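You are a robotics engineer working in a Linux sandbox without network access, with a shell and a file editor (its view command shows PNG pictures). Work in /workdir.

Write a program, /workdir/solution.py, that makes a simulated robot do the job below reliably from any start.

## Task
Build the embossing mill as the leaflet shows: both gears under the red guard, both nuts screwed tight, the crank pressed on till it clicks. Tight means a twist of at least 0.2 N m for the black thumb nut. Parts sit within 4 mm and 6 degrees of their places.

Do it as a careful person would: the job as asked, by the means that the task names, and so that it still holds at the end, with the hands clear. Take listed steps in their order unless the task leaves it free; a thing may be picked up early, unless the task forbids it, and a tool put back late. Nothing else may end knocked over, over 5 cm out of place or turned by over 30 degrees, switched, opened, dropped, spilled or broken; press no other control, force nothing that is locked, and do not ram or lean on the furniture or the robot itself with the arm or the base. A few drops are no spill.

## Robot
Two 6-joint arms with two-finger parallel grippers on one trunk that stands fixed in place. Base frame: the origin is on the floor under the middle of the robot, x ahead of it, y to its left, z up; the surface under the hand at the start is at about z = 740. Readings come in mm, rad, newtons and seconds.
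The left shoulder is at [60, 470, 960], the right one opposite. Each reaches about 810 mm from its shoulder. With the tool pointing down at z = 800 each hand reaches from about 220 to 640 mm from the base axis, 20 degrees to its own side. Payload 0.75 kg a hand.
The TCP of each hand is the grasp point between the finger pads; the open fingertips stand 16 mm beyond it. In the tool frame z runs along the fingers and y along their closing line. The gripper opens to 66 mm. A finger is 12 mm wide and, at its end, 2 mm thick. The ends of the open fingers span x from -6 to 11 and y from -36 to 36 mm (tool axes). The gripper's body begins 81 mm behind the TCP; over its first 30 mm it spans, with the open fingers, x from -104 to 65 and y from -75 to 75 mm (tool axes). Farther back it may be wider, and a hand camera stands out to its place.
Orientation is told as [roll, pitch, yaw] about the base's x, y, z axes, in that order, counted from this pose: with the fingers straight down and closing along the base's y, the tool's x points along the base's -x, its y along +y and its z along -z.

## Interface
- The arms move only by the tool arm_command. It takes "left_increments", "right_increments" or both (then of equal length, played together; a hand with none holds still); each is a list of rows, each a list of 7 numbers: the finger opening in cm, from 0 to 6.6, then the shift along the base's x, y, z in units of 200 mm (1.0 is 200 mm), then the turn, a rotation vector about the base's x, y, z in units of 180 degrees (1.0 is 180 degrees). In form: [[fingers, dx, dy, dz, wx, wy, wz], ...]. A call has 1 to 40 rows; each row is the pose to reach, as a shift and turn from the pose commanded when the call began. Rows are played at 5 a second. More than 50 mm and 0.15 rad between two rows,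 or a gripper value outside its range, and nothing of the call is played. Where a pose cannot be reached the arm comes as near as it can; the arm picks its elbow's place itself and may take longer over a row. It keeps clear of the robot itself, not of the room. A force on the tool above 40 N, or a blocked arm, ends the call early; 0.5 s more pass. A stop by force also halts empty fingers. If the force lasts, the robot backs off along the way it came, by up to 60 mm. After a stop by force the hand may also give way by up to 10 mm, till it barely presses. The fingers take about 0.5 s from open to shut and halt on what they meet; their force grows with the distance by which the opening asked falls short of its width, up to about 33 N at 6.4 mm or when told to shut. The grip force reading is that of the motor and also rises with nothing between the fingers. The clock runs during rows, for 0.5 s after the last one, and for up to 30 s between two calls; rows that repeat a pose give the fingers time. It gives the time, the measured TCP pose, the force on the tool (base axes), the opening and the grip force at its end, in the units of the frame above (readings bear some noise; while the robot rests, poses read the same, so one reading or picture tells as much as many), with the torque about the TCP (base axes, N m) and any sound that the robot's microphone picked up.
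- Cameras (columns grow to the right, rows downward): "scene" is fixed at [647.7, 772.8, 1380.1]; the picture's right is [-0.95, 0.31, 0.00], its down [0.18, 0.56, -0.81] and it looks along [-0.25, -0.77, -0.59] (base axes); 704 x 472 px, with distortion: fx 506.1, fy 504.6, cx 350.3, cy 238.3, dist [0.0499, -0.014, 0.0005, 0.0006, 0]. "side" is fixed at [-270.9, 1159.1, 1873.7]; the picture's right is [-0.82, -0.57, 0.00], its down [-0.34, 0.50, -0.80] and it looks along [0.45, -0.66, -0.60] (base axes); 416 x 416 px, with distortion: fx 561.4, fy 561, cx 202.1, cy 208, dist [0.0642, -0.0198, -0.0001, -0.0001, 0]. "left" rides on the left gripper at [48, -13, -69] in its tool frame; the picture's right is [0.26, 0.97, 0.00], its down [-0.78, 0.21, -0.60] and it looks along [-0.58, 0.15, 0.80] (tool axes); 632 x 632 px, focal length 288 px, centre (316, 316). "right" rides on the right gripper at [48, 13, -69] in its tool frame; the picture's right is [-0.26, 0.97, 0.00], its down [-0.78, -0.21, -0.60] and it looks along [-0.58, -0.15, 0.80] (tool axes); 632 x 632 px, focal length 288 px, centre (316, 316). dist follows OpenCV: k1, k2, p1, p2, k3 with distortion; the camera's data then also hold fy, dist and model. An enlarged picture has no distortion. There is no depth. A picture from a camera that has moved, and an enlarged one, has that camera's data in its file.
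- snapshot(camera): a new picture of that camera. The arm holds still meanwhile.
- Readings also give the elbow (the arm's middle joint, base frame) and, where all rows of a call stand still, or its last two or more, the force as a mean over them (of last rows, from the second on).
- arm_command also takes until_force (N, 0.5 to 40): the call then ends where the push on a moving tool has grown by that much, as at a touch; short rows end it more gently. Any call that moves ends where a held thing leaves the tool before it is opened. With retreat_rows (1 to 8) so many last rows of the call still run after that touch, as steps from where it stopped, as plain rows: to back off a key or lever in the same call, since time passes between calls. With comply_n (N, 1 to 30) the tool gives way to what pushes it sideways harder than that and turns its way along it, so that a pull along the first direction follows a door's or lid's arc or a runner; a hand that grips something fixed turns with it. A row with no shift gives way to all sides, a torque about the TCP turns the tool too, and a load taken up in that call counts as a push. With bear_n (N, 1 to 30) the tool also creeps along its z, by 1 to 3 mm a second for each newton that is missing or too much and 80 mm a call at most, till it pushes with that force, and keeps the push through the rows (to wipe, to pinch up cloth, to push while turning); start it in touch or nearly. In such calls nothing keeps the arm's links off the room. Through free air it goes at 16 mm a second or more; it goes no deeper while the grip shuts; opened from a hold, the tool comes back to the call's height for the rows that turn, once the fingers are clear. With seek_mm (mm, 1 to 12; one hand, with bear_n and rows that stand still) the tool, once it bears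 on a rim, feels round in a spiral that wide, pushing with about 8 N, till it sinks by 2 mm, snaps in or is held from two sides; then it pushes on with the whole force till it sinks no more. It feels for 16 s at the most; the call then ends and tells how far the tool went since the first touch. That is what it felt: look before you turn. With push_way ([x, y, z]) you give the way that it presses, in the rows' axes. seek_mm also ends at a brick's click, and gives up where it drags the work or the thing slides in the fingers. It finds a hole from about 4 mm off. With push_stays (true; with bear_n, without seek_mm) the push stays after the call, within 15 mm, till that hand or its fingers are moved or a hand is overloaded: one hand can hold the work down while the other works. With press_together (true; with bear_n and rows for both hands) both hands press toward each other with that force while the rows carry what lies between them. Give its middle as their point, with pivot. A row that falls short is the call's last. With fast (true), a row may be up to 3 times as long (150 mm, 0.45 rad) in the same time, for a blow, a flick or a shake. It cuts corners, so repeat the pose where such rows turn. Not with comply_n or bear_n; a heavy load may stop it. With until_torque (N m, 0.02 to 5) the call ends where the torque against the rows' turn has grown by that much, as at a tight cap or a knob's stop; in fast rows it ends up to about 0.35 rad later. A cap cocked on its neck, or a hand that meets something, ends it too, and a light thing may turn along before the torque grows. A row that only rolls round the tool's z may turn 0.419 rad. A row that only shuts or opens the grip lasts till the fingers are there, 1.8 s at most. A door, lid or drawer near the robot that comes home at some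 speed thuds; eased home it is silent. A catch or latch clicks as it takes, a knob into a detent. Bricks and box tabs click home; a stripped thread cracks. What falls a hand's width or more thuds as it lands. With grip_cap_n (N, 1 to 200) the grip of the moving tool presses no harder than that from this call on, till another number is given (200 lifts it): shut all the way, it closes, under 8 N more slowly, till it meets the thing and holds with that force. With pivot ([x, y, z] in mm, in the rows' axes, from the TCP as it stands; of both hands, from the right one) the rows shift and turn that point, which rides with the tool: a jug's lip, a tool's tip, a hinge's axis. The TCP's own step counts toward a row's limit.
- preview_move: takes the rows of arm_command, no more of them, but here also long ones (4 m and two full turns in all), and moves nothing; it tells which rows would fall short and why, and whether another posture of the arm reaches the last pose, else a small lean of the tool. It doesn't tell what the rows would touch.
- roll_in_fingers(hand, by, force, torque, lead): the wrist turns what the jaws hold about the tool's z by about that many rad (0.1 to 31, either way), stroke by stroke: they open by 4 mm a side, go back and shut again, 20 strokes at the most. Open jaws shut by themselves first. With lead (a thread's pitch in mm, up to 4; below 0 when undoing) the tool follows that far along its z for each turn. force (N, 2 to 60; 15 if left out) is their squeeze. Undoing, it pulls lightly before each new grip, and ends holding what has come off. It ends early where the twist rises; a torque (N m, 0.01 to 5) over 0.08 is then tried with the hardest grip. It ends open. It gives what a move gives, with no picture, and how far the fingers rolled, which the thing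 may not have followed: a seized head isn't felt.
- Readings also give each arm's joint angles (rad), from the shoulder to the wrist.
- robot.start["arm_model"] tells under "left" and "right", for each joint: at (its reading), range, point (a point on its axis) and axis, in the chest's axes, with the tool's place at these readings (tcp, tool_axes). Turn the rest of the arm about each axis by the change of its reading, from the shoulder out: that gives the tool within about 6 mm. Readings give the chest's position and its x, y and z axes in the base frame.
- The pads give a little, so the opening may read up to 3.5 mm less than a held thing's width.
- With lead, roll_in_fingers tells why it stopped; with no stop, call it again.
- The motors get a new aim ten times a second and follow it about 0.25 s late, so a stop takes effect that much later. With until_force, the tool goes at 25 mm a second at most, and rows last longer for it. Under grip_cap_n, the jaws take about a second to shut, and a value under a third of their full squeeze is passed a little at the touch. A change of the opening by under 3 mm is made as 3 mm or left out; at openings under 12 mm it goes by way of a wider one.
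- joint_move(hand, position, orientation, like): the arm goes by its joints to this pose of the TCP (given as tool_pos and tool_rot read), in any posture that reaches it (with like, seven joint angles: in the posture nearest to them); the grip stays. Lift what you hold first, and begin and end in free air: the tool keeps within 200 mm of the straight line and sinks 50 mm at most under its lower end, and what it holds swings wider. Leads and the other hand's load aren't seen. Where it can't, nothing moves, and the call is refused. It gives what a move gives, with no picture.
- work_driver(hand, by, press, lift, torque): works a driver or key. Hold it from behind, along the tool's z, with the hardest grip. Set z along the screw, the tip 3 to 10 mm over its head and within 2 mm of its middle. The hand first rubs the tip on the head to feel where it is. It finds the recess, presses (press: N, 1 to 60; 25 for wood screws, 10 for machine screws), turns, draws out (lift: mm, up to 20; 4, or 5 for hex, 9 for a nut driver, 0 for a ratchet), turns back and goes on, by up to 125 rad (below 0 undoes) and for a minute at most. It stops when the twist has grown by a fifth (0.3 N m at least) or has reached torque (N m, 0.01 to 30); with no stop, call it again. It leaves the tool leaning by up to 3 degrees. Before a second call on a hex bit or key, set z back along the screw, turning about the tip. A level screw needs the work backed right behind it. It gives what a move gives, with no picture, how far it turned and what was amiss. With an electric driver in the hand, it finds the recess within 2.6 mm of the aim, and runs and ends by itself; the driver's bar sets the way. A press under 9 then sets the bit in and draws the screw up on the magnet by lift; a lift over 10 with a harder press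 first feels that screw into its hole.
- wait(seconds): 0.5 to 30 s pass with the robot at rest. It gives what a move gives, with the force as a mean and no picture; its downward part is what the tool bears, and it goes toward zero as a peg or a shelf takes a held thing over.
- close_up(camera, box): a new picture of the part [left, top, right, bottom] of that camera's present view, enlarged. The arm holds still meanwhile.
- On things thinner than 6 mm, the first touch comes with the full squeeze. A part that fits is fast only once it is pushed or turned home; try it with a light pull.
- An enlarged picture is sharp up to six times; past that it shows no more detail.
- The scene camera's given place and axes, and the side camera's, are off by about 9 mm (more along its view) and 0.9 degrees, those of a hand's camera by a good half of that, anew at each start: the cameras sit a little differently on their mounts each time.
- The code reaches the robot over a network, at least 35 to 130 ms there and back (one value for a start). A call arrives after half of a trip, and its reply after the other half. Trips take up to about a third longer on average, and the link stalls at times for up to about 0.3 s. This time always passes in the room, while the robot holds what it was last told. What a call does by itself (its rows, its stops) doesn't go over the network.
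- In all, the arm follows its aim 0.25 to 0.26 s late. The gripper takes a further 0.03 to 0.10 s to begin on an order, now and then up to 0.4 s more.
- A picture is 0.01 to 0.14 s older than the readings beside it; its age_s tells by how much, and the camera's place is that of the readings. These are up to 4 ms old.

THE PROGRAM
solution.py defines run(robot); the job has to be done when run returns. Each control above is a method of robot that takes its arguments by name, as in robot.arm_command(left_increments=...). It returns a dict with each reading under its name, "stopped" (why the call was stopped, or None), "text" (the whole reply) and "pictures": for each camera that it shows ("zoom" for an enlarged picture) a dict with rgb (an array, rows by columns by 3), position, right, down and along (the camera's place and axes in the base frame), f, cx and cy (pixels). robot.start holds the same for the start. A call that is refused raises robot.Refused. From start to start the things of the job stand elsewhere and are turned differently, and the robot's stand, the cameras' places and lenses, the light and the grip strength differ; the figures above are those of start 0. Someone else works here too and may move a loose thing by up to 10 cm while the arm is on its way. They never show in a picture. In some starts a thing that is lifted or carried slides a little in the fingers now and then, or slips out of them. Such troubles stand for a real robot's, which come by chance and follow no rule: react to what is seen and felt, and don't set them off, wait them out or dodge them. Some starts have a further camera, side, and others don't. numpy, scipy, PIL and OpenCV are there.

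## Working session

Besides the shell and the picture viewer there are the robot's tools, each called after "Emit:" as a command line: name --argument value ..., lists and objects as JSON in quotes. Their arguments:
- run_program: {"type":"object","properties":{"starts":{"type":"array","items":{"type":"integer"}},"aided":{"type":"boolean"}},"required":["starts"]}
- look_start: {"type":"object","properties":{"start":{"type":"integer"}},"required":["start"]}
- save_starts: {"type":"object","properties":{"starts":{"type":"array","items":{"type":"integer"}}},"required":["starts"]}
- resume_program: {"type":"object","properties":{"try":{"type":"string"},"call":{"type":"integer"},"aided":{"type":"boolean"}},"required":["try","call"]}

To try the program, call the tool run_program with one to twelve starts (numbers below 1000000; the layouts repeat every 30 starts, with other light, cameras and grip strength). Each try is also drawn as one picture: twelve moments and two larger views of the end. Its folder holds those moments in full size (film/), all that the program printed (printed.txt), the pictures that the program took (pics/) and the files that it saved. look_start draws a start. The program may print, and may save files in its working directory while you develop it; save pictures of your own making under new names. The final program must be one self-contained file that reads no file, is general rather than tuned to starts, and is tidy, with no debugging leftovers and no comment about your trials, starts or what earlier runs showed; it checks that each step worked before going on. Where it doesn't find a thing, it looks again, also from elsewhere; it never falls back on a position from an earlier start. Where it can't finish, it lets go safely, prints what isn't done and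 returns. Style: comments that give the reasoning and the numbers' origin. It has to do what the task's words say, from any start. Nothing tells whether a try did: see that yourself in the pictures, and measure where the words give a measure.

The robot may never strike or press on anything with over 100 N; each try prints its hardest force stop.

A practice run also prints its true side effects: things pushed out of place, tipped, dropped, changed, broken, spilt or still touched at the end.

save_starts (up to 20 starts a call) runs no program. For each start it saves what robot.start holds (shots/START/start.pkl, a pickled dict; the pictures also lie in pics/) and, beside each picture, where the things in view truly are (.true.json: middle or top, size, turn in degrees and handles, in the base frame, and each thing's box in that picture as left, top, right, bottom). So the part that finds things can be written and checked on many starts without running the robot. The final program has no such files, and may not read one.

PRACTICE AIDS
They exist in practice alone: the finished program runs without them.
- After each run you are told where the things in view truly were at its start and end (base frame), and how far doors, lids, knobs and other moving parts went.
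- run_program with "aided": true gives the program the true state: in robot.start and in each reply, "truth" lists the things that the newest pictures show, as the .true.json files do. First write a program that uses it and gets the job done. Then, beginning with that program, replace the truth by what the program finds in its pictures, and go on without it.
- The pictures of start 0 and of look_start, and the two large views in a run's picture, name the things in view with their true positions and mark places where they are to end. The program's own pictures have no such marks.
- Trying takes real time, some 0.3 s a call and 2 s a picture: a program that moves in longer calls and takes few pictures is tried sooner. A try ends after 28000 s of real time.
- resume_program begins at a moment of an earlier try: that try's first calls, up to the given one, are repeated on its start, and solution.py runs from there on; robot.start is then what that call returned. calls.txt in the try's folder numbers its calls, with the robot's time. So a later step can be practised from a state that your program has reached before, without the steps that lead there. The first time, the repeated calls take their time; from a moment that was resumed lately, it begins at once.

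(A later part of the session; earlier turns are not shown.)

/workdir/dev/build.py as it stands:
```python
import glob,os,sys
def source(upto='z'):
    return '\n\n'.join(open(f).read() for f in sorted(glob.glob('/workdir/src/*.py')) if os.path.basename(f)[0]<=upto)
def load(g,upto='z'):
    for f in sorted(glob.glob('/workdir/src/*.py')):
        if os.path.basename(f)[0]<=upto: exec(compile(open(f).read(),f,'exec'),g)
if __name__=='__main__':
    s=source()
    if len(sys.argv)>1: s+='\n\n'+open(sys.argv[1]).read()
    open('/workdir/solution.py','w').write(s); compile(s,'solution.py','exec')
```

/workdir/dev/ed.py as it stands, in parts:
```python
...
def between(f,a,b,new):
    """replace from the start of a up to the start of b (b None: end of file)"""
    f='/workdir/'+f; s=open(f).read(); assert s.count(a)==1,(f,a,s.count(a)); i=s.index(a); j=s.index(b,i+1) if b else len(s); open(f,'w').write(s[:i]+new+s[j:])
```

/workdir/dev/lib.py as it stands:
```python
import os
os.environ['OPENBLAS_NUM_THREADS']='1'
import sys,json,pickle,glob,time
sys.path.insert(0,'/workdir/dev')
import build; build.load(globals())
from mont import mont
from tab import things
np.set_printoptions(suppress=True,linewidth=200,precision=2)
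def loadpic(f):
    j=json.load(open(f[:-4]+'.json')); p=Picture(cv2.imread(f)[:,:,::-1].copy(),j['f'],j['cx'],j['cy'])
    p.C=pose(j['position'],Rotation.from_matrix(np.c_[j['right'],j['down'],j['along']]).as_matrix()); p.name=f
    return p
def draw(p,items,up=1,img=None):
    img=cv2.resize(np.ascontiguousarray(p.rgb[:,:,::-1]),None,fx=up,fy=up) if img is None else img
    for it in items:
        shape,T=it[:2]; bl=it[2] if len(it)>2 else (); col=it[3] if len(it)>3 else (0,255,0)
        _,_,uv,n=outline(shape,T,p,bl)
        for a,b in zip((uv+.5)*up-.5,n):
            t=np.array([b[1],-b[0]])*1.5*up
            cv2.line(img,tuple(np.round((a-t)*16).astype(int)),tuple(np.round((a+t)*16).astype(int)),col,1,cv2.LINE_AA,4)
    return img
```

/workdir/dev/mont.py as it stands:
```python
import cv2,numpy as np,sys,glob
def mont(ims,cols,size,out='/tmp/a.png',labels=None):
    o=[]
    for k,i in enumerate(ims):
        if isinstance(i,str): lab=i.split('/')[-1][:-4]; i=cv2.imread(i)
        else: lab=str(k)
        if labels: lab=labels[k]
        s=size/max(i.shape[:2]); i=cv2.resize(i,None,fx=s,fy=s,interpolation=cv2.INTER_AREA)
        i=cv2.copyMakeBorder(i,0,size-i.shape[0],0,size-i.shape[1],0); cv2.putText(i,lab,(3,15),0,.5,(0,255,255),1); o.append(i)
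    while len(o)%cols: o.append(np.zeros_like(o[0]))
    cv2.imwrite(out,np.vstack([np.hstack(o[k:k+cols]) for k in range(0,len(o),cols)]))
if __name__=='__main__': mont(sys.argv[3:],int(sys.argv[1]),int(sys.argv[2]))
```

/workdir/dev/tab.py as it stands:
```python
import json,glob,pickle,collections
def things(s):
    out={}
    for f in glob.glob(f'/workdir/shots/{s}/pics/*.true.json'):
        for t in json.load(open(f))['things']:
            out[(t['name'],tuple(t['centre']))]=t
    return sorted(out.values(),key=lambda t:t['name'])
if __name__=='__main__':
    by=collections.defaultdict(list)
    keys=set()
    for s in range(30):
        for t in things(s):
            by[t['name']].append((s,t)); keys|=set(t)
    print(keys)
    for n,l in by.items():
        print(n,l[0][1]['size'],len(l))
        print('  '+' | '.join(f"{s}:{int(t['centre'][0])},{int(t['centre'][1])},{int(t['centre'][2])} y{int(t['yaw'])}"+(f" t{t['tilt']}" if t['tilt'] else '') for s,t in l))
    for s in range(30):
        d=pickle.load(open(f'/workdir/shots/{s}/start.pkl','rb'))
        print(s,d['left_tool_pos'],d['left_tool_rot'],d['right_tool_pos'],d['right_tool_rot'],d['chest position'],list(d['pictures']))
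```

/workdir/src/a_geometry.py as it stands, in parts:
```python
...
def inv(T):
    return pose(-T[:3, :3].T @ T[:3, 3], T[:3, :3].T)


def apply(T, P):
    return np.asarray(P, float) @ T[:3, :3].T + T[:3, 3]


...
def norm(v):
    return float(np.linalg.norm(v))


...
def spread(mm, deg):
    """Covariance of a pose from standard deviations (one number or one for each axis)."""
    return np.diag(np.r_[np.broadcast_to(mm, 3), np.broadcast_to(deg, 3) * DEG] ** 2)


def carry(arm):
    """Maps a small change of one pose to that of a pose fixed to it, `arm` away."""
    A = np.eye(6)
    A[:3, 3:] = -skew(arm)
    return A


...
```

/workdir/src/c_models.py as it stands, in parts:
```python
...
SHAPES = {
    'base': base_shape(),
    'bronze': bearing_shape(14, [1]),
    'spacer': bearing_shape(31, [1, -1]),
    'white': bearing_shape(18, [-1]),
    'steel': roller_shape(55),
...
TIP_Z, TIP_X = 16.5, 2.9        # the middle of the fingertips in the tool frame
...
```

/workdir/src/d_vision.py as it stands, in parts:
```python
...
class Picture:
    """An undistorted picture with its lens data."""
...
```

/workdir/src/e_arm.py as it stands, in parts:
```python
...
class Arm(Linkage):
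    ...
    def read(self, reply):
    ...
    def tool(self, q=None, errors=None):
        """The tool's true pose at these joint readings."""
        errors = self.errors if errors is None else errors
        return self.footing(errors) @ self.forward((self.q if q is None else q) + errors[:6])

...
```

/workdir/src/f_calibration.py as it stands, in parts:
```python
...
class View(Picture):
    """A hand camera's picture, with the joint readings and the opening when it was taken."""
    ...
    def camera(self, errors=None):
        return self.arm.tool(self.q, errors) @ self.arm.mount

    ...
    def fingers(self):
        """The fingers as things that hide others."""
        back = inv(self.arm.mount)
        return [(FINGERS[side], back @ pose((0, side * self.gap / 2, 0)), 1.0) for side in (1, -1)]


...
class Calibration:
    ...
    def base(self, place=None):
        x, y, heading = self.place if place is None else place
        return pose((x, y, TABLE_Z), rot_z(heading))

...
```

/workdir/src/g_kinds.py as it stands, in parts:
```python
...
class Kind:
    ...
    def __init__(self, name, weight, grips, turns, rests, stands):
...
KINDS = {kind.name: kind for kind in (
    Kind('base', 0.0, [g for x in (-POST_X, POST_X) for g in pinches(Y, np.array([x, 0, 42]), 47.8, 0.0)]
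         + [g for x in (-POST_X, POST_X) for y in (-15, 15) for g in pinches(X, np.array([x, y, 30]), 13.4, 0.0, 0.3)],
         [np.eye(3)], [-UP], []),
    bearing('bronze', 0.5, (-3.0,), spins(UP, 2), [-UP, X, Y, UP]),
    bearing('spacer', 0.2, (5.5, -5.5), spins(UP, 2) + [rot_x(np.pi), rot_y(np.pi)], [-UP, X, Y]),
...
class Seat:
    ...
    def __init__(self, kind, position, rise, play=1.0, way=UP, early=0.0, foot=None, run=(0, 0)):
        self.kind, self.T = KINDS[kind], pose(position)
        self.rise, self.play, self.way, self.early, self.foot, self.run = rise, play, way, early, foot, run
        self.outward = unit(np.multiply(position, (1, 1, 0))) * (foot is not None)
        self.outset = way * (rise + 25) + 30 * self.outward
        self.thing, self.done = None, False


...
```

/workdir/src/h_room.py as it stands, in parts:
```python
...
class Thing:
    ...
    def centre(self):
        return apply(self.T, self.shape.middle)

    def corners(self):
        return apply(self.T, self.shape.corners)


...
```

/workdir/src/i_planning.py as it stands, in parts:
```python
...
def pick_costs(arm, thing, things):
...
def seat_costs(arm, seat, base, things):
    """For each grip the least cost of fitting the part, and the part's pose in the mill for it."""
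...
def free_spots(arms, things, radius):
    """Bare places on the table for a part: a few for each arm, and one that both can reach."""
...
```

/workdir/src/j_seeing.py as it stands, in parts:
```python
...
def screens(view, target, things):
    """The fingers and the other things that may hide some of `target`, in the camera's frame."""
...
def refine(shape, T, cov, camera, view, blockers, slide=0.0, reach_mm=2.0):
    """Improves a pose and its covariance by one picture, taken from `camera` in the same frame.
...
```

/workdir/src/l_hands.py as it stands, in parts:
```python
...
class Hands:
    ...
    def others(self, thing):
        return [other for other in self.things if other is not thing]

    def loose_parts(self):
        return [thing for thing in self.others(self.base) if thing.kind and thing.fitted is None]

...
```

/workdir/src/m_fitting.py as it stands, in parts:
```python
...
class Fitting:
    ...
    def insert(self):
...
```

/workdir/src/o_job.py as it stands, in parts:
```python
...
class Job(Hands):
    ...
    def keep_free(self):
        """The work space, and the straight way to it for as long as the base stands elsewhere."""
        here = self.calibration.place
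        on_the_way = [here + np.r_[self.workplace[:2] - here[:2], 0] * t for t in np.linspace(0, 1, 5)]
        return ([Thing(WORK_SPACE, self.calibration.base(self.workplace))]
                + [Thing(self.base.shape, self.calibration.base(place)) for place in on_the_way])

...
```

```bash
cd /workdir; cat > dev/off.py <<'E'
# offline access to a run: checkpoints and views
exec(open('/workdir/dev/lib.py').read())
def note(*a,**k): pass
class FakeRobot:
    Refused=RuntimeError
def load_ck(run,call):
    robot=FakeRobot(); robot.start=pickle.load(open(f'{run}/start.pkl','rb'))
    class L(pickle.Unpickler):
        def persistent_load(s,p): return robot if p=='robot' else {'kind':KINDS,'shape':SHAPES,'class':globals()}[p.split()[0]][p.split()[1]]
    return L(open(f'{run}/ck_{call}.pkl','rb')).load()
def cks(run): return [(int(l.split()[0]),l.split()[2]) for l in open(f'{run}/log.txt') if 'CHECKPOINT' in l]
_V={}
def views(run):
    if run not in _V:
        V=[json.loads(l) for l in open(f'{run}/views.txt')]
        files=sorted(glob.glob(f'{run}/pics/*.json'),key=lambda f:int(os.path.basename(f).split('_')[0]))
        js=[(f,json.load(open(f))) for f in files if not f.endswith(('scene.json','side.json'))]; k=0; out={}
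        for v in V:
            if v['c']==0 or 'zoom' not in v and False: continue
            for i in range(k,len(js)):
                j=js[i][1]
                if abs(j['f']-v['f'])<.06 and abs(j['cx']-.5-v['centre'][0])<.06 and abs(j['cy']-.5-v['centre'][1])<.06 and not os.path.basename(js[i][0]).startswith('000'):
                    v['file']=js[i][0][:-5]+'.png'; k=i+1; out[v['c']]=v; break
        _V[run]=out
    return _V[run]
def load_view(run,job,call):
    v=views(run)[call]; arm=job.arms[v['arm']=='right']; w=View.__new__(View)
    Picture.__init__(w,cv2.imread(v['file'])[:,:,::-1].copy(),v['f'],v['centre'][0]+.5,v['centre'][1]+.5)
    arm.errors=np.array(v['errors']); arm.mount=np.array(v['mount']); w.arm,w.gap,w.q=arm,v['gap'],np.array(v['q']); arm.q=w.q; arm.gap=w.gap
    return w
E
cat > /tmp/t.py <<'E'
exec(open('/workdir/dev/off.py').read())
res={}
for s in (60,62,63,70):
    run=f'runs/029_start{s}'
    for call,name in cks(run):
        if name not in ('bronze','spacer','white','plate','steel','brass','guard','table','nut') or call not in views(run): continue
        job=load_ck(run,call); seat=[x for x in job.seats if x.done][-1]; th=seat.thing
        if th.kind.name!=name: continue
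        v=load_view(run,job,call); C=v.camera(); B=job.base.T
        lever=carry(B[:3,3]-th.centre())
        fb=refine(job.base.shape,B,lever@spread(1.2,.25)@lever.T,C,v,screens(v,job.base,job.things))
        T=fb.T@th.fitted
        f=refine(th.shape,T,spread(4,1),C,v,screens(v,th,job.things))
        f=refine(th.shape,f.T,spread(4,1),C,v,screens(v,th,job.things))
        ray=th.centre()-C[:3,3]; d=norm(ray); ray=inv(fb.T)[:3,:3]@ray/d
        off=(inv(fb.T)@f.T)[:3,3]-seat.T[:3,3]; along=off[2]/ray[2]
        print(s,name,'score %.2f %.2f'%(fb.score,f.score),'dist %.0f'%d,'off',off,'along %.1f = %.1f%%'%(along,100*along/d),'rest',off-along*ray,'sd %.1f'%np.sqrt(f.cov[2,2]))
        res.setdefault(name,[]).append(100*along/d)
for k,v in res.items(): print(k,np.median(v).round(2),np.std(v).round(2))
E
python3 /tmp/t.py | sort -k2,2 -s
```

```text
table 0.84 0.0
60 table score 0.75 0.68 dist 148 off [ 0.07  0.1  -1.1 ] along 1.2 = 0.8% rest [ 0.15 -0.46  0.  ] sd 0.1
```

```bash
cd /workdir; python3 - <<'E'
exec(open('/workdir/dev/off.py').read())
run='runs/029_start62'; V=[json.loads(l) for l in open(f'{run}/views.txt')]
print(len(V),len(views(run)),list(views(run))[:10], [ (v['c'],v['f'],v['centre']) for v in V[:6]])
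fs=sorted(glob.glob(f'{run}/pics/*.json'),key=lambda f:int(os.path.basename(f).split('_')[0])); print(len(fs)); 
for f in fs[:10]: j=json.load(open(f)); print(f,j.get('f'),j.get('cx'),j.get('cy'))
print(fs[-3:])
E
```

```text
642 114 [1, 5, 22, 32, 39, 45, 53, 61, 72, 83] [(0, 288.4, [315.5, 315.5]), (1, 288.4, [315.5, 315.5]), (5, 288.4, [315.5, 315.5]), (6, 821.1, [523.3, 899.1]), (8, 635.1, [321.0, 695.4]), (10, 709.2, [341.3, 776.6])]
644
runs/029_start62/pics/000_left.json 288.4 316.0 316.0
runs/029_start62/pics/000_scene.json 502.8 350.3 238.3
runs/029_start62/pics/000_side.json 561.4 202.1 208.0
runs/029_start62/pics/000_right.json 288.4 316.0 316.0
runs/029_start62/pics/006_left.json 288.4 316.0 316.0
runs/029_start62/pics/007_zoom.json 821.1 523.8 899.6
runs/029_start62/pics/009_zoom.json 635.1 321.5 695.9
runs/029_start62/pics/012_zoom.json 709.2 341.8 777.1
runs/029_start62/pics/014_zoom.json 637.3 192.3 698.3
runs/029_start62/pics/019_zoom.json 651.0 302.5 713.3
['runs/029_start62/pics/1324_zoom.json', 'runs/029_start62/pics/1326_left.json', 'runs/029_start62/pics/1327_zoom.json']
```

```bash
cd /workdir; python3 - <<'E'
import sys; sys.path.insert(0,'dev')
from ed import *
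between('dev/off.py',"        js=[(f,json.load","        _V[run]=out","""        files=[f for f in files if not os.path.basename(f).startswith('000')]; V=V[len(V)-len(files):]; out={}
        for v,f in zip(V,files): v['file']=f[:-5]+'.png'; out[v['c']]=v
""")
E
cat dev/ed.py; grep -n "out" dev/off.py; python3 /tmp/t.py | sort -k2,2 -s
```

```text
def sub(f,a,b,n=1):
    f='/workdir/'+f; s=open(f).read(); assert s.count(a)>=1,(f,a); assert n==0 or s.count(a)==1,('many',f,a); open(f,'w').write(s.replace(a,b))
def between(f,a,b,new):
    """replace from the start of a up to the start of b (b None: end of file)"""
    f='/workdir/'+f; s=open(f).read(); assert s.count(a)==1,(f,a,s.count(a)); i=s.index(a); j=s.index(b,i+1) if b else len(s); open(f,'w').write(s[:i]+new+s[j:])
17:        files=[f for f in files if not os.path.basename(f).startswith('000')]; V=V[len(V)-len(files):]; out={}
18:        for v,f in zip(V,files): v['file']=f[:-5]+'.png'; out[v['c']]=v
19:        _V[run]=out
nut -0.23 0.36
brass -1.05 0.51
steel -1.2 0.29
spacer 0.07 0.43
plate 0.34 0.09
white 0.37 0.29
guard 0.8 0.01
table 0.9 0.33
bronze 1.4 0.73
60 brass score 0.63 0.52 dist 151 off [-0.94 -0.71  2.24] along -2.5 = -1.7% rest [-1.69  0.12  0.  ] sd 0.3
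62 brass score 0.62 0.60 dist 138 off [-0.48 -0.17  1.42] along -1.5 = -1.1% rest [-0.81 -0.04  0.  ] sd 0.3
63 brass score 0.70 0.50 dist 137 off [-0.7   0.4   0.28] along -0.3 = -0.2% rest [-0.83  0.44  0.  ] sd 0.3
70 brass score 0.68 0.58 dist 137 off [-1.02  0.4   1.38] along -1.4 = -1.0% rest [-1.35  0.48  0.  ] sd 0.3
60 bronze score 0.59 0.58 dist 183 off [ 0.21  0.38 -1.81] along 1.8 = 1.0% rest [0.15 0.18 0.  ] sd 0.5
60 bronze score 0.53 0.63 dist 182 off [ 0.42  0.29 -0.57] along 0.6 = 0.3% rest [0.44 0.22 0.  ] sd 0.5
62 bronze score 0.56 0.55 dist 188 off [ 0.66 -0.62 -2.68] along 2.7 = 1.4% rest [ 0.4 -0.5  0. ] sd 0.5
62 bronze score 0.55 0.60 dist 189 off [-0.24 -0.03  0.24] along -0.2 = -0.1% rest [-0.26 -0.02  0.  ] sd 0.4
63 bronze score 0.57 0.55 dist 182 off [ 0.16  1.4  -2.26] along 2.5 = 1.4% rest [0.28 0.33 0.  ] sd 0.5
63 bronze score 0.64 0.61 dist 182 off [-0.18  2.29 -3.27] along 3.6 = 2.0% rest [0.05 0.7  0.  ] sd 0.5
70 bronze score 0.60 0.68 dist 177 off [-0.23  2.67 -2.89] along 3.6 = 2.0% rest [-0.08  0.62  0.  ] sd 0.4
70 bronze score 0.57 0.65 dist 173 off [-0.36  1.25 -2.7 ] along 2.9 = 1.7% rest [-0.22  0.1   0.  ] sd 0.6
60 guard score 0.83 0.83 dist 165 off [-0.29 -0.04 -1.2 ] along 1.3 = 0.8% rest [-0.82 -0.16  0.  ] sd 0.1
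62 guard score 0.81 0.86 dist 172 off [-0.15 -0.37 -1.23] along 1.4 = 0.8% rest [-0.74 -0.5   0.  ] sd 0.2
70 guard score 0.85 0.80 dist 157 off [-0.36 -0.43 -1.2 ] along 1.3 = 0.8% rest [-0.85 -0.55  0.  ] sd 0.1
60 nut score 0.96 0.56 dist 131 off [-0.05 -0.42  0.48] along -0.5 = -0.4% rest [-0.06 -0.25  0.  ] sd 0.2
60 nut score 0.55 0.57 dist 135 off [0.42 0.7  0.09] along -0.1 = -0.1% rest [0.43 0.73 0.  ] sd 0.2
62 nut score 0.95 0.50 dist 145 off [-0.36 -0.43  0.96] along -1.0 = -0.7% rest [-0.1  -0.18  0.  ] sd 0.3
62 nut score 0.60 0.61 dist 145 off [-0.35 -0.24 -0.48] along 0.5 = 0.4% rest [-0.42 -0.41  0.  ] sd 0.2
70 nut score 0.96 0.63 dist 127 off [-0.09 -0.43  0.57] along -0.6 = -0.5% rest [-0.1  -0.24  0.  ] sd 0.2
70 nut score 0.60 0.62 dist 127 off [-0.36 -0.14 -0.12] along 0.1 = 0.1% rest [-0.37 -0.17  0.  ] sd 0.2
60 plate score 0.68 0.71 dist 146 off [-0.79  0.43 -0.2 ] along 0.2 = 0.2% rest [-0.67  0.41  0.  ] sd 0.2
62 plate score 0.76 0.81 dist 132 off [-0.43  0.25 -0.42] along 0.4 = 0.3% rest [-0.31  0.21  0.  ] sd 0.2
70 plate score 0.78 0.82 dist 129 off [-0.01 -0.5  -0.34] along 0.5 = 0.4% rest [ 0.3  -0.53  0.  ] sd 0.1
60 spacer score 0.57 0.70 dist 171 off [-0.59  1.43 -1.97] along 2.2 = 1.3% rest [-0.42  0.56  0.  ] sd 0.4
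60 spacer score 0.57 0.62 dist 176 off [ 0.17  0.27 -0.71] along 0.7 = 0.4% rest [0.24 0.14 0.  ] sd 0.5
62 spacer score 0.53 0.62 dist 182 off [-0.03 -0.44  0.22] along -0.2 = -0.1% rest [-0.01 -0.45  0.  ] sd 0.4
62 spacer score 0.51 0.57 dist 182 off [-0.41  0.12 -0.  ] along 0.0 = 0.0% rest [-0.41  0.12  0.  ] sd 0.4
63 spacer score 0.55 0.58 dist 174 off [-0.26  0.01 -0.05] along 0.0 = 0.0% rest [-0.26  0.    0.  ] sd 0.4
63 spacer score 0.49 0.54 dist 171 off [0.29 0.06 0.1 ] along -0.1 = -0.1% rest [0.28 0.09 0.  ] sd 0.4
70 spacer score 0.52 0.61 dist 165 off [ 0.17 -0.27 -0.75] along 0.8 = 0.5% rest [ 0.13 -0.26  0.  ] sd 0.4
70 spacer score 0.61 0.60 dist 169 off [ 0.09  0.68 -0.11] along 0.2 = 0.1% rest [0.08 0.55 0.  ] sd 0.2
60 steel score 0.65 0.55 dist 185 off [-0.06 -0.47  2.59] along -2.9 = -1.5% rest [-0.89  0.39  0.  ] sd 0.3
62 steel score 0.64 0.59 dist 168 off [-0.7  -0.43  1.45] along -1.5 = -0.9% rest [-1.   -0.37  0.  ] sd 0.3
63 steel score 0.63 0.64 dist 169 off [-0.89 -0.6   1.47] along -1.6 = -1.0% rest [-1.28 -0.01  0.  ] sd 0.3
70 steel score 0.68 0.55 dist 167 off [-0.86  0.03  2.29] along -2.4 = -1.4% rest [-1.55  0.13  0.  ] sd 0.2
60 table score 0.78 0.78 dist 156 off [ 0.44  0.18 -1.47] along 1.6 = 1.0% rest [0.34 0.71 0.  ] sd 0.1
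60 table score 0.75 0.68 dist 148 off [ 0.07  0.1  -1.1 ] along 1.2 = 0.8% rest [ 0.15 -0.46  0.  ] sd 0.1
62 table score 0.82 0.71 dist 163 off [ 0.29  0.08 -1.48] along 1.6 = 1.0% rest [0.21 0.64 0.  ] sd 0.1
70 table score 0.78 0.68 dist 148 off [-0.69  2.7  -0.27] along 0.3 = 0.2% rest [-0.72  2.81  0.  ] sd 0.3
60 white score 0.51 0.71 dist 143 off [ 0.11  0.32 -0.51] along 0.6 = 0.4% rest [0.15 0.06 0.  ] sd 0.2
60 white score 0.43 0.72 dist 145 off [-0.13 -0.65 -0.8 ] along 1.0 = 0.7% rest [-0.25 -0.02  0.  ] sd 0.2
62 white score 0.58 0.81 dist 156 off [-0.21  0.49 -0.48] along 0.5 = 0.3% rest [-0.15  0.25  0.  ] sd 0.3
62 white score 0.51 0.72 dist 154 off [-0.22  0.43 -0.48] along 0.5 = 0.3% rest [-0.17  0.28 -0.  ] sd 0.2
63 white score 0.52 0.74 dist 144 off [-0.03  0.49 -1.25] along 1.3 = 0.9% rest [0.06 0.09 0.  ] sd 0.3
63 white score 0.51 0.75 dist 147 off [-0.56  0.4  -0.92] along 1.0 = 0.7% rest [-0.51  0.05  0.  ] sd 0.2
70 white score 0.54 0.75 dist 142 off [-0.14  0.27 -0.02] along 0.0 = 0.0% rest [-0.14  0.26  0.  ] sd 0.2
70 white score 0.52 0.63 dist 138 off [-0.34  0.41 -0.16] along 0.2 = 0.1% rest [-0.33  0.36  0.  ] sd 0.2
```

```bash
cd /workdir; awk '$1>=793 && $1<=842' runs/029_start60/log.txt | grep -v "settle\|travel" | sed -E 's/ +/ /g' | cut -c1-130; awk '$1>=720 && $1<=732' runs/029_start70/log.txt | grep -v "settle\|travel" | sed -E 's/ +/ /g' | cut -c1-130
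```

```text
793 see guard 0.83 129 [-0.1 -0.0 -1.1] [ 0.5 0.2 -0.4] [290.1 81.0 744.2] #329
793 SITS [ 0.0 -0.1 -1.1] 0.61 
793 CHECKPOINT guard 1257.7 cpu 247 MB 344 
793 PLAN table 1.2 left True [ 0.0 50.0 5.3] 
795 see table 0.73 140 [-1.7 -2.7 4.2] [-0.4 3.8 0.1] [624.5 360.8 744.8] #330
797 see table 0.7 143 [ 0.4 -0.1 0.3] [-0.4 -0.7 -0.1] [625.0 360.7 745.1] #331
800 gap 57.3 58.0 
802 held 0.72 3 [-1.5 1.1 -0.0] [-0.9 -0.6 -0.6] 57.3 #332
805 held 0.7 3 [ 0.0 0.2 -0.2] [-0.2 -0.3 -0.1] 57.3 #333
806 base 0.77 138 #334
806 room 0.07 1.9 
806 side [-1.0 0.0 0.0] 0.15 inf 
808 held 0.79 0 [-0.1 -0.1 -0.0] [ 0.1 -0.1 0.1] 57.3 #335
808 local 0.8 143 [-0.9 -0.0 -0.3] #336
808 LEANED [ 1.2 -0.5 0.0] over entry 7.46 left 18.86 [-12.9 -9.9 0.2] [-7.5 9.0 -5.3] 
808 corner [-1.0 1.6 -1.0] 
810 held 0.75 0 [-0.8 0.0 -0.0] [-0.0 -0.7 -0.0] 57.3 #337
810 local 0.85 154 [-1.0 0.1 -0.0] #338
810 TIPPED [-1.0 0.2 0.0] over entry -7.78 left 3.62 [-4.4 -0.9 0.2] [-3.6 6.8 -4.3] 
812 held 0.8 0 [-0.6 -0.3 -0.5] [ 0.3 -0.7 0.2] 57.3 #339
812 local 0.87 139 [-0.8 -0.2 -0.1] #340
812 STOOD [-2.2 1.5 0.0] over entry -13.33 left -1.93 [-0.4 0.4 0.1] [ 2.9 -5.6 0.2] 
815 base 0.84 233 #341
816 see table 0.78 140 [-0.2 -0.3 -1.3] [-0.1 -0.0 0.0] [341.9 16.0 744.0] #342
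816 SITS [ 0.3 -0.2 -1.3] 0.11 
816 CHECKPOINT table 1292.0 cpu 250 MB 344 
816 PLAN table 0.79 left True [ 0.0 -50.0 5.3] 
818 see table 0.76 149 [-5.2 10.1 3.2] [0.5 1.1 0.9] [627.5 266.6 745.7] #343
820 see table 0.7 155 [0.3 0.0 0.3] [ 0.1 -1.0 -0.0] [627.9 266.7 745.9] #344
822 gap 57.3 58.0 
824 held 0.64 3 [-0.6 0.1 0.0] [ 0.0 -0.1 0.2] 57.3 #345
824 NARROW 1.77 [20.0, 11.481015478528526] 
826 held 0.7 3 [ 0.6 -0.0 -0.6] [0.1 0.3 0.2] 57.3 #346
827 base 0.85 150 #347
827 room 0.08 11.02 
827 side [ 1.0 0.0 -0.0] inf inf 
829 held 0.72 0 [-0.5 -0.1 0.3] [ 0.1 -0.7 -0.1] 57.3 #348
829 local 0.39 166 [ 0.0 -0.3 0.6] #349
830 base 0.46 162 #350
830 SURPRISE 627.53 
830 LEANED [-3.3 -9.8 0.0] over entry 7.12 left 18.52 [13.5 9.8 1.1] [-0.2 7.1 -3.9] 
830 corner [ -1.1 -11.9 -1.4] 
832 held 0.67 3 [-0.8 1.1 0.5] [-1.3 -0.6 -0.4] 57.3 #351
832 local 0.22 142 [-0.4 0.3 0.5] #352
833 base 0.69 259 #353
833 SURPRISE 514.97 
833 TIPPED [ 4.6 10.7 0.0] over entry -0.5 left 10.9 [ 4.6 1.1 -0.3] [-1.1 -3.4 0.6] 
835 held 0.72 0 [ 0.7 -0.3 -0.4] [0.3 0.5 0.1] 57.3 #354
835 local 0.38 160 [ 0.1 -0.4 0.1] #355
836 base 0.44 126 #356
836 SURPRISE 1454.85 
836 LEANED [ -4.0 -22.6 0.0] over entry 4.76 left 16.16 [12.1 10.0 0.8] [-1.1 9.1 -5.9] 
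836 corner [ -1.8 -24.7 -3.7] 
838 held 0.67 0 [-0.7 0.4 0.3] [-0.5 -0.6 -0.2] 57.3 #357
838 local 0.19 150 [0.9 1.0 0.9] #358
839 base 0.29 316 #359
839 FIT the base is not where it was 
840 SETBACK the base is not where it was @fill>fit>insert>tip_in>measure>check_base
841 NARROW 10.91 [7.076770782470703, 20.0] 
842 SAID arm_command stopped in row 3 (left hand): the force on the tool passed its limit at 40 N (the readings are from after the
720 held 0.61 0 [-0.3 0.2 0.5] [ 0.1 0.7 -0.0] 57.1 #274
720 local 0.75 153 [-0.3 0.4 0.6] #275
720 LEANED [ 0.1 -1.4 0.0] over entry 8.2 left 19.6 [-12.5 -9.8 -0.0] [-10.3 12.7 -3.5] 
720 corner [-2.1 0.7 -0.3] 
722 held 0.7 0 [ 0.1 -0.2 -0.5] [-0.0 -0.8 0.1] 57.1 #276
722 local 0.9 144 [-0.7 -0.1 0.3] #277
722 TIPPED [-0.8 4.6 0.0] over entry 0.33 left 11.73 [-4.0 -1.5 0.3] [ 2.2 -3.2 -0.3] 
724 held 0.65 3 [-0.1 -0.2 -0.1] [ 0.2 -0.1 0.1] 57.1 #278
724 local 0.74 156 [-0.4 0.3 0.8] #279
724 LEANED [ 0.6 -3.0 0.0] over entry 7.84 left 19.24 [-13.2 -9.5 -0.0] [-6.2 7.6 -4.1] 
724 corner [-1.6 -0.9 -0.6] 
726 held 0.64 0 [ 2.4 0.0 -0.8] [0.1 2.1 0.1] 57.1 #280
726 local 0.88 143 [-0.6 -0.0 0.6] #281
726 TIPPED [1.0 2.9 0.0] over entry -4.53 left 6.87 [-1.6 -1.1 0.0] [ 5.3 -9.4 -2.8] 
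728 held 0.72 0 [ 0.9 0.1 -0.6] [0.1 0.6 0.0] 57.1 #282
728 local 0.87 141 [-0.6 0.2 0.3] #283
728 STOOD [1.0 3.9 0.0] over entry -11.5 left -0.1 [ 1.0 -0.2 0.2] [ 3.0 -5.4 -0.9] 
731 base 0.83 232 #284
732 see table 0.66 140 [ 2.2 0.4 -0.1] [ 0.3 -2.4 0.5] [338.3 -7.5 745.2] #285
732 SITS [-0.5 2.2 -0.1] 2.5 
732 CHECKPOINT table 1101.8 cpu 134 MB 300 
732 SETBACK no grip reaches the part @fill>choose_step
```

```bash
cd /workdir; python3 dev/mont.py 3 500 runs/029_start60/fit/{347,348,349,350,352}.jpg runs/029_start70/fit/285.jpg
```

```text
(no output)
```

View /tmp/a.png

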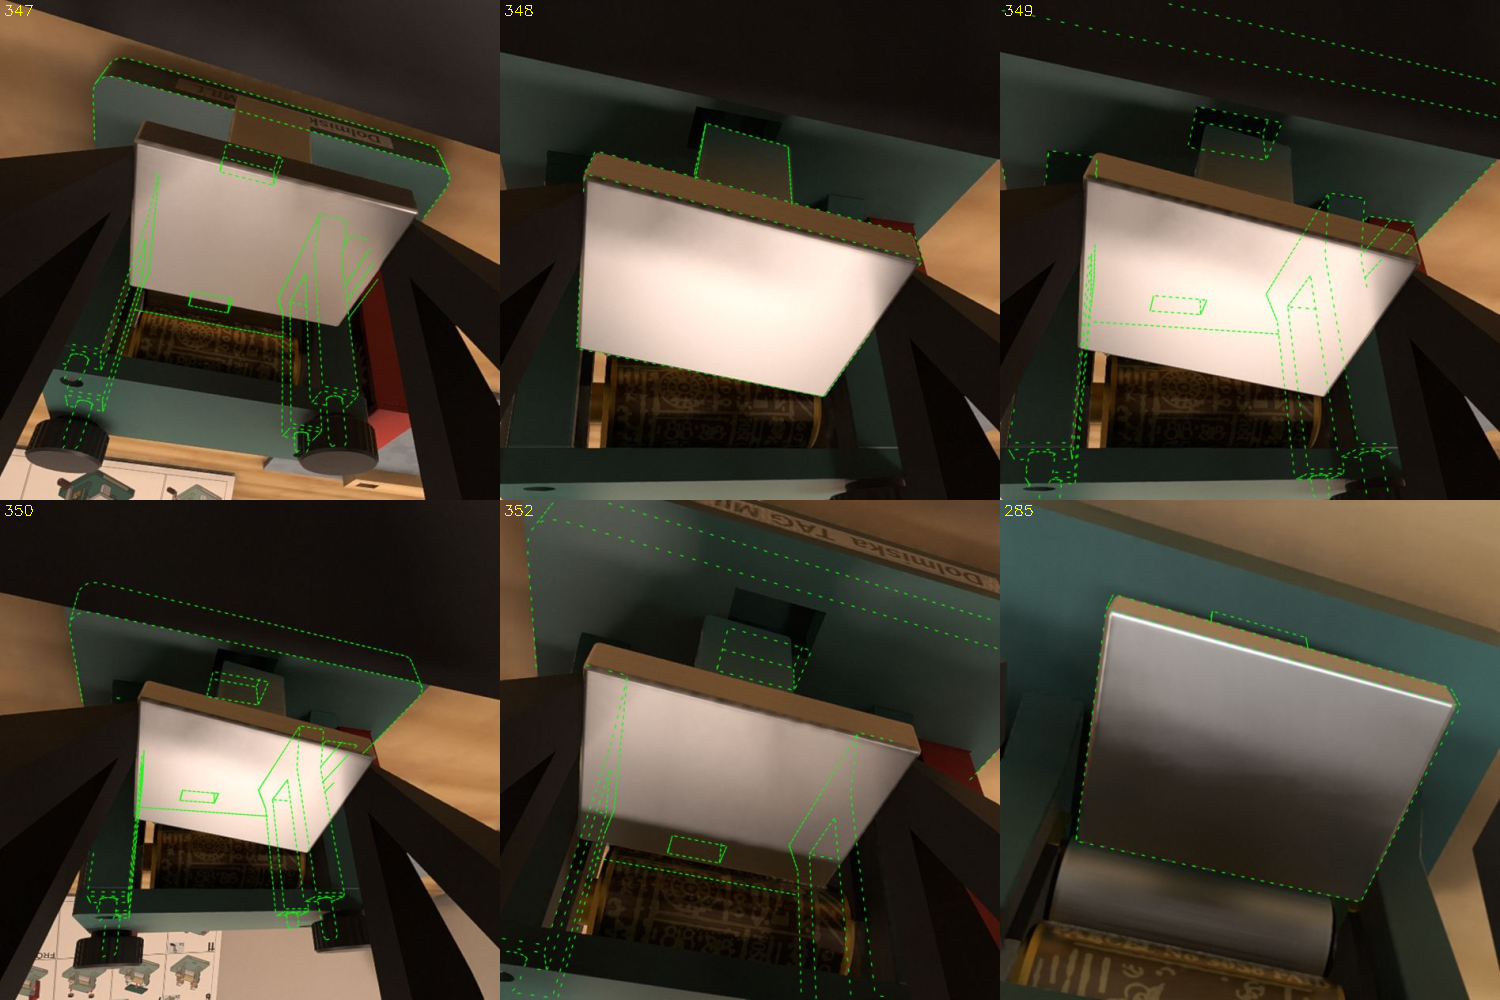

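```bash
cd /workdir; ls runs | head -40 | tr '\n' ' '; grep -A1 -m3 "FOUND" runs/029_start62/log.txt | cut -c1-150 | tail -4; grep "table" runs/029_start70/log.txt | cut -c1-150 | head -24; ls dev
```

```text
003_start0 004_start12 005_start0 006_start0 006_start1 006_start2 006_start4 007_start0 007_start11 007_start2 007_start20 007_start26 007_start8 008_start0 008_start11 008_start2 008_start20 008_start26 008_start8 009_start8 010_start0 010_start17 010_start25 010_start8 011_start28 011_start8 012_start20 012_start38 012_start50 012_start8 013_start1 013_start15 013_start21 014_start1 014_start15 014_start21 015_start1 016_start1 017_start1 018_start1       steel [ 399.1 -299.7  770.2] up [-0.0 -0.0 10.0] [57.5 58.4] 
--
744 FOUND 
      table [663.4 355.3 754.5] up [ 0.0 -9.6  2.8] [59.6 66.1 67.5] 
26 SURVEY 5 0 ['guard', 'plate', 'brass', 'steel', 'table', 'crank', 'white', 'spacer', 'nut', 'bronze'] cpu 5
33 SURVEY 15 15 ['guard', 'plate', 'brass', 'table', 'crank', 'white', 'spacer', 'nut', 'bronze'] cpu 13
40 SURVEY 27 17 ['guard', 'table', 'white', 'spacer', 'nut', 'bronze'] cpu 18
49 SURVEY 39 21 ['guard', 'table', 'white', 'spacer', 'nut', 'bronze'] cpu 39
59 SURVEY 50 28 ['guard', 'table', 'white', 'nut', 'bronze'] cpu 51
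68 SURVEY 65 39 ['guard', 'table', 'white', 'nut', 'bronze'] cpu 62
79 SURVEY 83 42 ['table'] cpu 65
82 SURVEY 84 42 ['table'] cpu 65
85 SURVEY 85 43 ['table'] cpu 66
88 SURVEY 86 45 ['table'] cpu 67
94 SURVEY 88 45 ['table'] cpu 71
96 SURVEY 88 45 ['table'] cpu 71
101 SURVEY 89 45 ['table'] cpu 72
103 SURVEY 89 45 ['table'] cpu 72
106 SURVEY 90 45 ['table'] cpu 74
110 SURVEY 92 46 ['table'] cpu 76
      table [670.2 231.3 776.0] up [ 0.0  0.0 10.0] [59.2 69.9 76.1] 
      table [654.0 449.0 755.0] up [ 0.0 -9.6  2.9] [63.2 59.9 62.6 62.5 61.3 63.5] 
661 PLAN table 6.53 left False [290.0 240.0 740.0] 
663 see table 0.71 140 [-4.8  1.6 -2.5] [-0.2  0.1  0.3] [665.5 232.9 743.5] #248
665 see table 0.69 139 [-0.4  0.6  1.3] [-0.0  0.3 -0.0] [665.1 233.5 744.8] #249
677 see table 0.73 140 [ 0.0  1.3 -4.2] [0.4 0.4 0.0] [293.1 239.3 735.4] #252
677 PLAN table 2.78 left True [ 0.0 50.0  5.3] 
679 see table 0.75 140 [ 0.6 -0.3  1.9] [ 0.7  1.1 -0.1] [293.6 239.0 737.3] #253
__pycache__
build.py
cal1.py
cal2.py
cal3.py
cal4.py
cal5.py
cal6.py
cal7.py
cal8.py
col0.py
cover.py
ed.py
ekf1.py
fb.py
fb2.py
fb3.py
ff.py
ff2.py
fitshape.py
fl.py
fl2.py
fn.py
fp.py
fp2.py
kin.py
lg.sh
lib.py
lint.py
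mock.py
mont.py
nz.py
off.py
ortho.py
pl1.py
pl2.py
resume.json
st1.py
sv.py
sv1.py
sv10.py
sv11.py
sv2.py
sv3.py
sv4.py
sv5.py
sv6.py
sv7.py
sv8.py
sv9.py
t1.py
t2.py
t3.py
tab.py
x_asm1.py
x_cal.py
x_common.py
x_crank.py
x_drag.py
x_full.py
x_noise.py
x_step.py
x_survey.py
```

```bash
cd /workdir; ls runs/008_start26/pics | grep png | tr '\n' ' '; python3 - <<'E'
exec(open('/workdir/dev/off.py').read())
ims=[]
for run,ck in (('runs/029_start62',731),('runs/029_start70',732)):
    job=load_ck(run,ck); th=[t for t in job.loose_parts() if t.kind.name=='table'][0]
    c=[]
    for call in views(run):
        if call<=ck: continue
        v=views(run)[call]
        if v['f']<400: continue
        arm=job.arms[v['arm']=='right']; C=arm.tool(np.array(v['q']),np.array(v['errors']))@np.array(v['mount'])
        P=apply(inv(C),th.corners()); uv=P[:,:2]/P[:,2:]*v['f']+v['centre']
        if (uv>0).all() and (uv<632).all() and P[:,2].min()>0: c.append((v['f']/P[:,2].mean(),call,tuple(C[:3,3].round(-1))))
    seen=[]
    for sc,call,e in sorted(c,reverse=True):
        if any(norm(np.subtract(e,x))<60 for x in seen): continue
        seen.append(e); v=load_view(run,job,call); C=v.camera()
        f=refine(th.shape,th.T,spread(4,4),C,v,v.fingers(),6); f=refine(th.shape,f.T,spread(2,2),C,v,v.fingers())
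        print(run,call,sc,f.score); ims.append(draw(v,[(th.shape,inv(C)@f.T,v.fingers())]))
        if len(seen)==3: break
mont(ims,3,520)
E
```

```text
000_left.png 000_right.png 000_scene.png 000_side.png 005_zoom.png 007_zoom.png 009_zoom.png 012_zoom.png 014_zoom.png 017_zoom.png 019_zoom.png 022_zoom.png 024_zoom.png 027_zoom.png 029_zoom.png 032_zoom.png 034_zoom.png 037_zoom.png 039_zoom.png 042_zoom.png 044_zoom.png 047_zoom.png 049_zoom.png 052_zoom.png 054_zoom.png 057_zoom.png 059_zoom.png 061_zoom.png runs/029_start62 966 4.491069548197303 0.613456731302859
runs/029_start62 1028 4.481619800514908 0.6608783859404467
runs/029_start62 818 4.427934689757886 0.5832376726637734
runs/029_start70 986 4.523050794444035 0.6444051073927929
runs/029_start70 1033 4.4850444385497825 0.6101970462651872
runs/029_start70 926 4.06419298031027 0.6487137334761346
```

View /tmp/a.png

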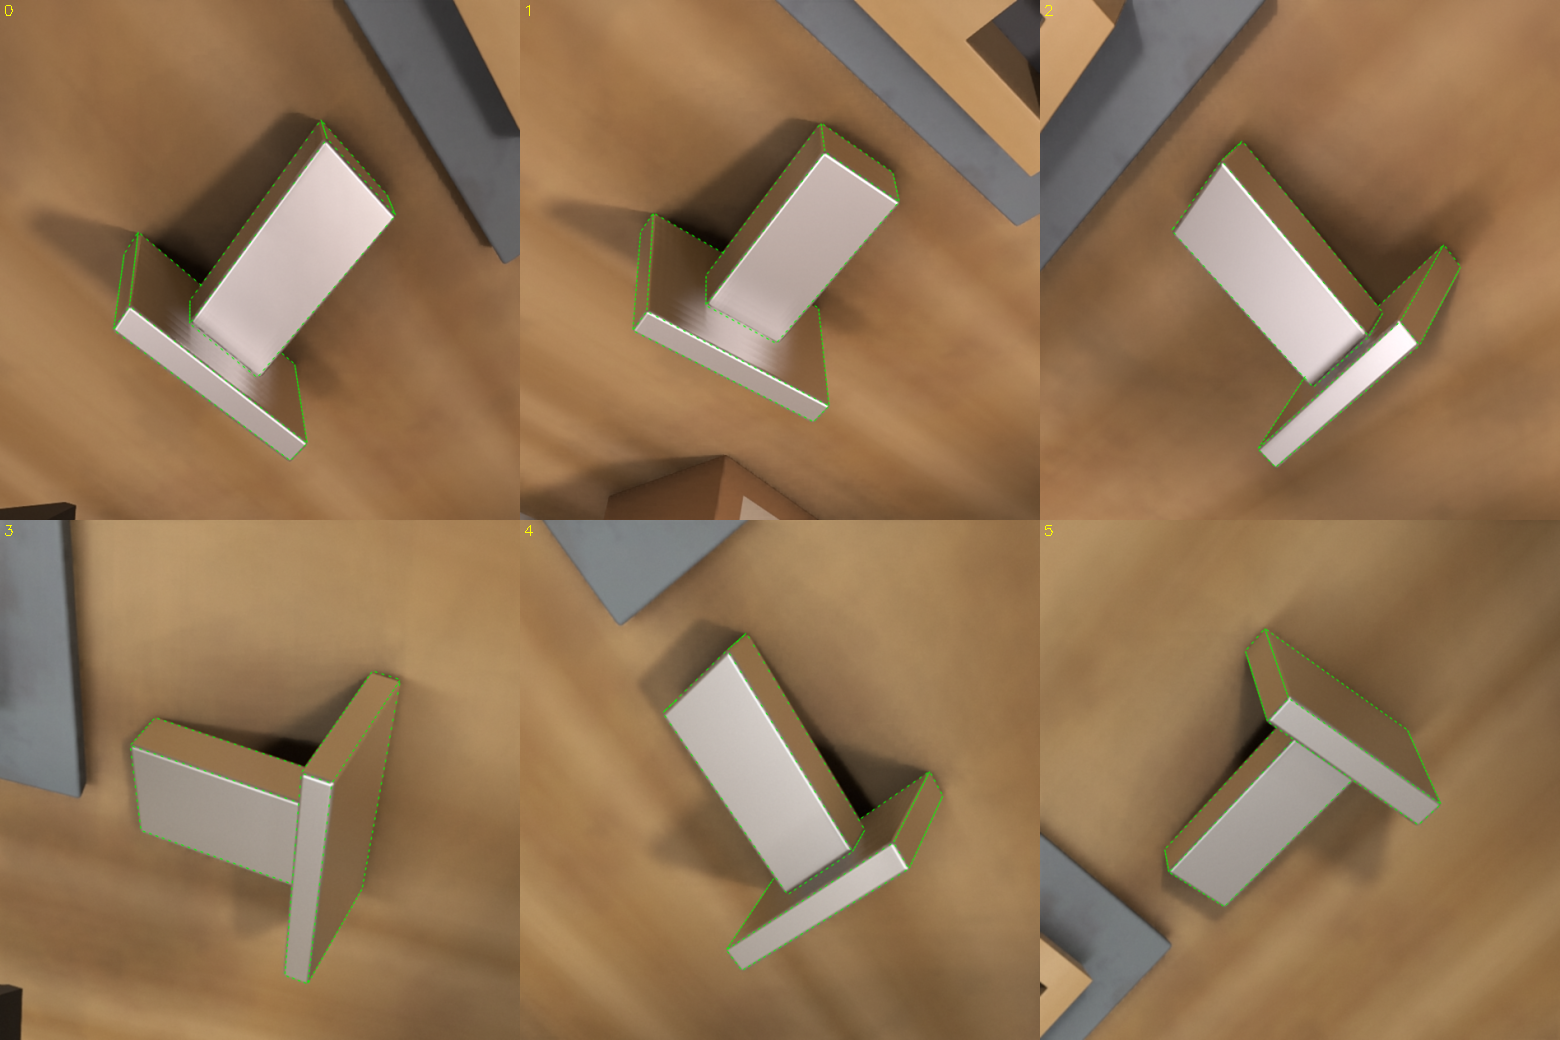

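```bash
cd /workdir; python3 dev/mont.py 3 500 runs/029_start70/fit/{274,276,278,280,282,283}.jpg; awk '$1>=677 && $1<=719' runs/029_start70/log.txt | grep -v "settle\|travel" | sed -E 's/ +/ /g' | cut -c1-110; cat > /tmp/t.py <<'E'
exec(open('/workdir/dev/off.py').read())
for run,ck in (('runs/029_start62',731),('runs/029_start70',732)):
    job=load_ck(run,ck); th=[t for t in job.loose_parts() if t.kind.name=='table'][0]; seat=[s for s in job.seats if not s.done][0]
    oth=job.others(th)
    for arm in job.arms:
        p=pick_costs(arm,th,oth); e,_=seat_costs(arm,seat,job.base.T,oth)
        print(run,arm.name,'picks',np.isfinite(p).sum(),p.min(),'ends',np.isfinite(e).sum(),e.min(),len(p))
        for g in np.argsort(p)[:6]:
            if p[g]<np.inf: G=th.kind.grips[g]; print('  pick',g,p[g].round(2),th.kind.widths[g],'z in part',G[:3,2],'tips',apply(G,(TIP_X,0,TIP_Z)),'tilt',np.degrees(np.arccos(-(th.T@G)[2,2])).round())
    print(free_spots(job.arms,oth+job.keep_free(),th.shape.radius))
E
python3 /tmp/t.py
```

```text
677 see table 0.73 140 [ 0.0 1.3 -4.2] [0.4 0.4 0.0] [293.1 239.3 735.4] #252
677 PLAN table 2.78 left True [ 0.0 50.0 5.3] 
679 see table 0.75 140 [ 0.6 -0.3 1.9] [ 0.7 1.1 -0.1] [293.6 239.0 737.3] #253
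681 see table 0.72 153 [ 0.5 -0.3 0.7] [-0.4 -0.4 -0.1] [294.1 238.7 738.0] #254
684 gap 57.1 58.0 
686 held 0.66 3 [-1.3 -0.6 -0.5] [ 0.5 -0.4 0.1] 57.1 #255
688 held 0.64 3 [-19.7 0.4 -3.4] [ -0.2 -16.6 -0.2] 57.1 #256
689 base 0.41 140 #257
689 SETBACK the base is not where it was @fill>fit>__init__>check_base
692 held 0.63 3 [21.9 -0.4 4.3] [ 0.3 19.1 0.3] 57.1 #258
697 see table 0.69 159 [ 0.8 2.6 -1.5] [ 0.4 -0.0 0.2] [290.3 382.0 737.4] #259
699 base 0.65 340 #260
699 PLAN table 2.78 left True [ 0.0 50.0 5.3] 
701 see table 0.75 140 [-1.5 -0.2 0.4] [-0.1 1.4 -0.2] [288.8 381.8 737.8] #261
703 see table 0.69 158 [ 1.4 -0.2 0.1] [-0.1 -1.4 0.1] [290.2 381.6 737.9] #262
705 gap 57.1 58.0 
707 held 0.74 3 [ 0.1 -0.3 -0.8] [0.5 0.2 0.7] 57.1 #263
709 held 0.58 10 [ 0.3 0.0 -0.5] [-0.4 0.4 -0.2] 57.1 #264
710 base 0.78 138 #265
710 room 0.38 4.39 
710 side [-1.0 0.0 0.0] 0.62 inf 
712 held 0.56 0 [-0.2 0.0 0.3] [ 0.1 0.2 -0.2] 57.1 #266
712 local 0.73 151 [-0.1 0.4 0.7] #267
712 LEANED [ 2.2 -0.7 0.0] over entry 6.43 left 17.83 [-12.8 -9.6 -0.0] [ 3.8 -3.1 -3.2] 
712 corner [-0.0 1.4 -2.1] 
714 held 0.7 0 [-0.2 -0.3 -0.7] [ 0.2 -1.0 0.4] 57.1 #268
714 local 0.9 145 [-0.4 0.0 0.3] #269
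714 TIPPED [-0.6 3.7 0.0] over entry 0.23 left 11.63 [-4.3 -1.1 -0.3] [-7.3 11.2 -1.2] 
716 held 0.61 0 [-0.4 0.1 0.6] [ 0.1 0.6 -0.0] 57.1 #270
716 local 0.75 152 [-0.3 0.4 0.8] #271
716 LEANED [ 0.5 -0.7 0.0] over entry 8.11 left 19.51 [-12.3 -9.9 0.1] [ 6.4 -7.0 -1.9] 
716 corner [-1.7 1.4 -0.4] 
718 held 0.7 0 [-0.0 -0.1 -0.6] [-0.1 -0.9 -0.0] 57.1 #272
718 local 0.89 142 [-0.4 0.3 0.5] #273
718 TIPPED [0.5 3.6 0.0] over entry -0.66 left 10.74 [-4.3 -1.6 0.3] [-1.8 1.6 -1.3] 
runs/029_start62 left picks 33 0.30028620213165486 ends 32 0.21863064493627352 582
  pick 51 0.3 58.0 z in part [0.   0.98 0.2 ] tips [ 0.    4.41 57.28] tilt 27.0
  pick 50 0.35 58.0 z in part [0.   0.98 0.2 ] tips [ 0.    4.41 57.28] tilt 27.0
  pick 115 0.39 58.0 z in part [0.   0.98 0.2 ] tips [ 0.   -5.59 57.28] tilt 27.0
  pick 179 0.41 58.0 z in part [0.   0.98 0.2 ] tips [ 0.   14.41 57.28] tilt 27.0
  pick 114 0.45 58.0 z in part [0.   0.98 0.2 ] tips [ 0.   -5.59 57.28] tilt 27.0
  pick 178 0.45 58.0 z in part [0.   0.98 0.2 ] tips [ 0.   14.41 57.28] tilt 27.0
runs/029_start62 right picks 0 inf ends 32 0.21103635258173076 582
[array([250., 230.]), array([250., 300.]), array([250., 370.]), array([260., 450.]), array([ 250., -250.]), array([ 260., -320.]), array([ 260., -390.]), array([500., -80.]), array([500.,   0.])]
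runs/029_start70 left picks 0 inf ends 28 0.2003233556974657 582
runs/029_start70 right picks 0 inf ends 28 0.20981409864268924 582
[array([290., 240.]), array([290., 310.]), array([290., 380.]), array([300., 450.]), array([ 320., -240.]), array([ 320., -310.]), array([ 250., -240.]), array([ 320., -380.]), array([500.,   0.])]
```

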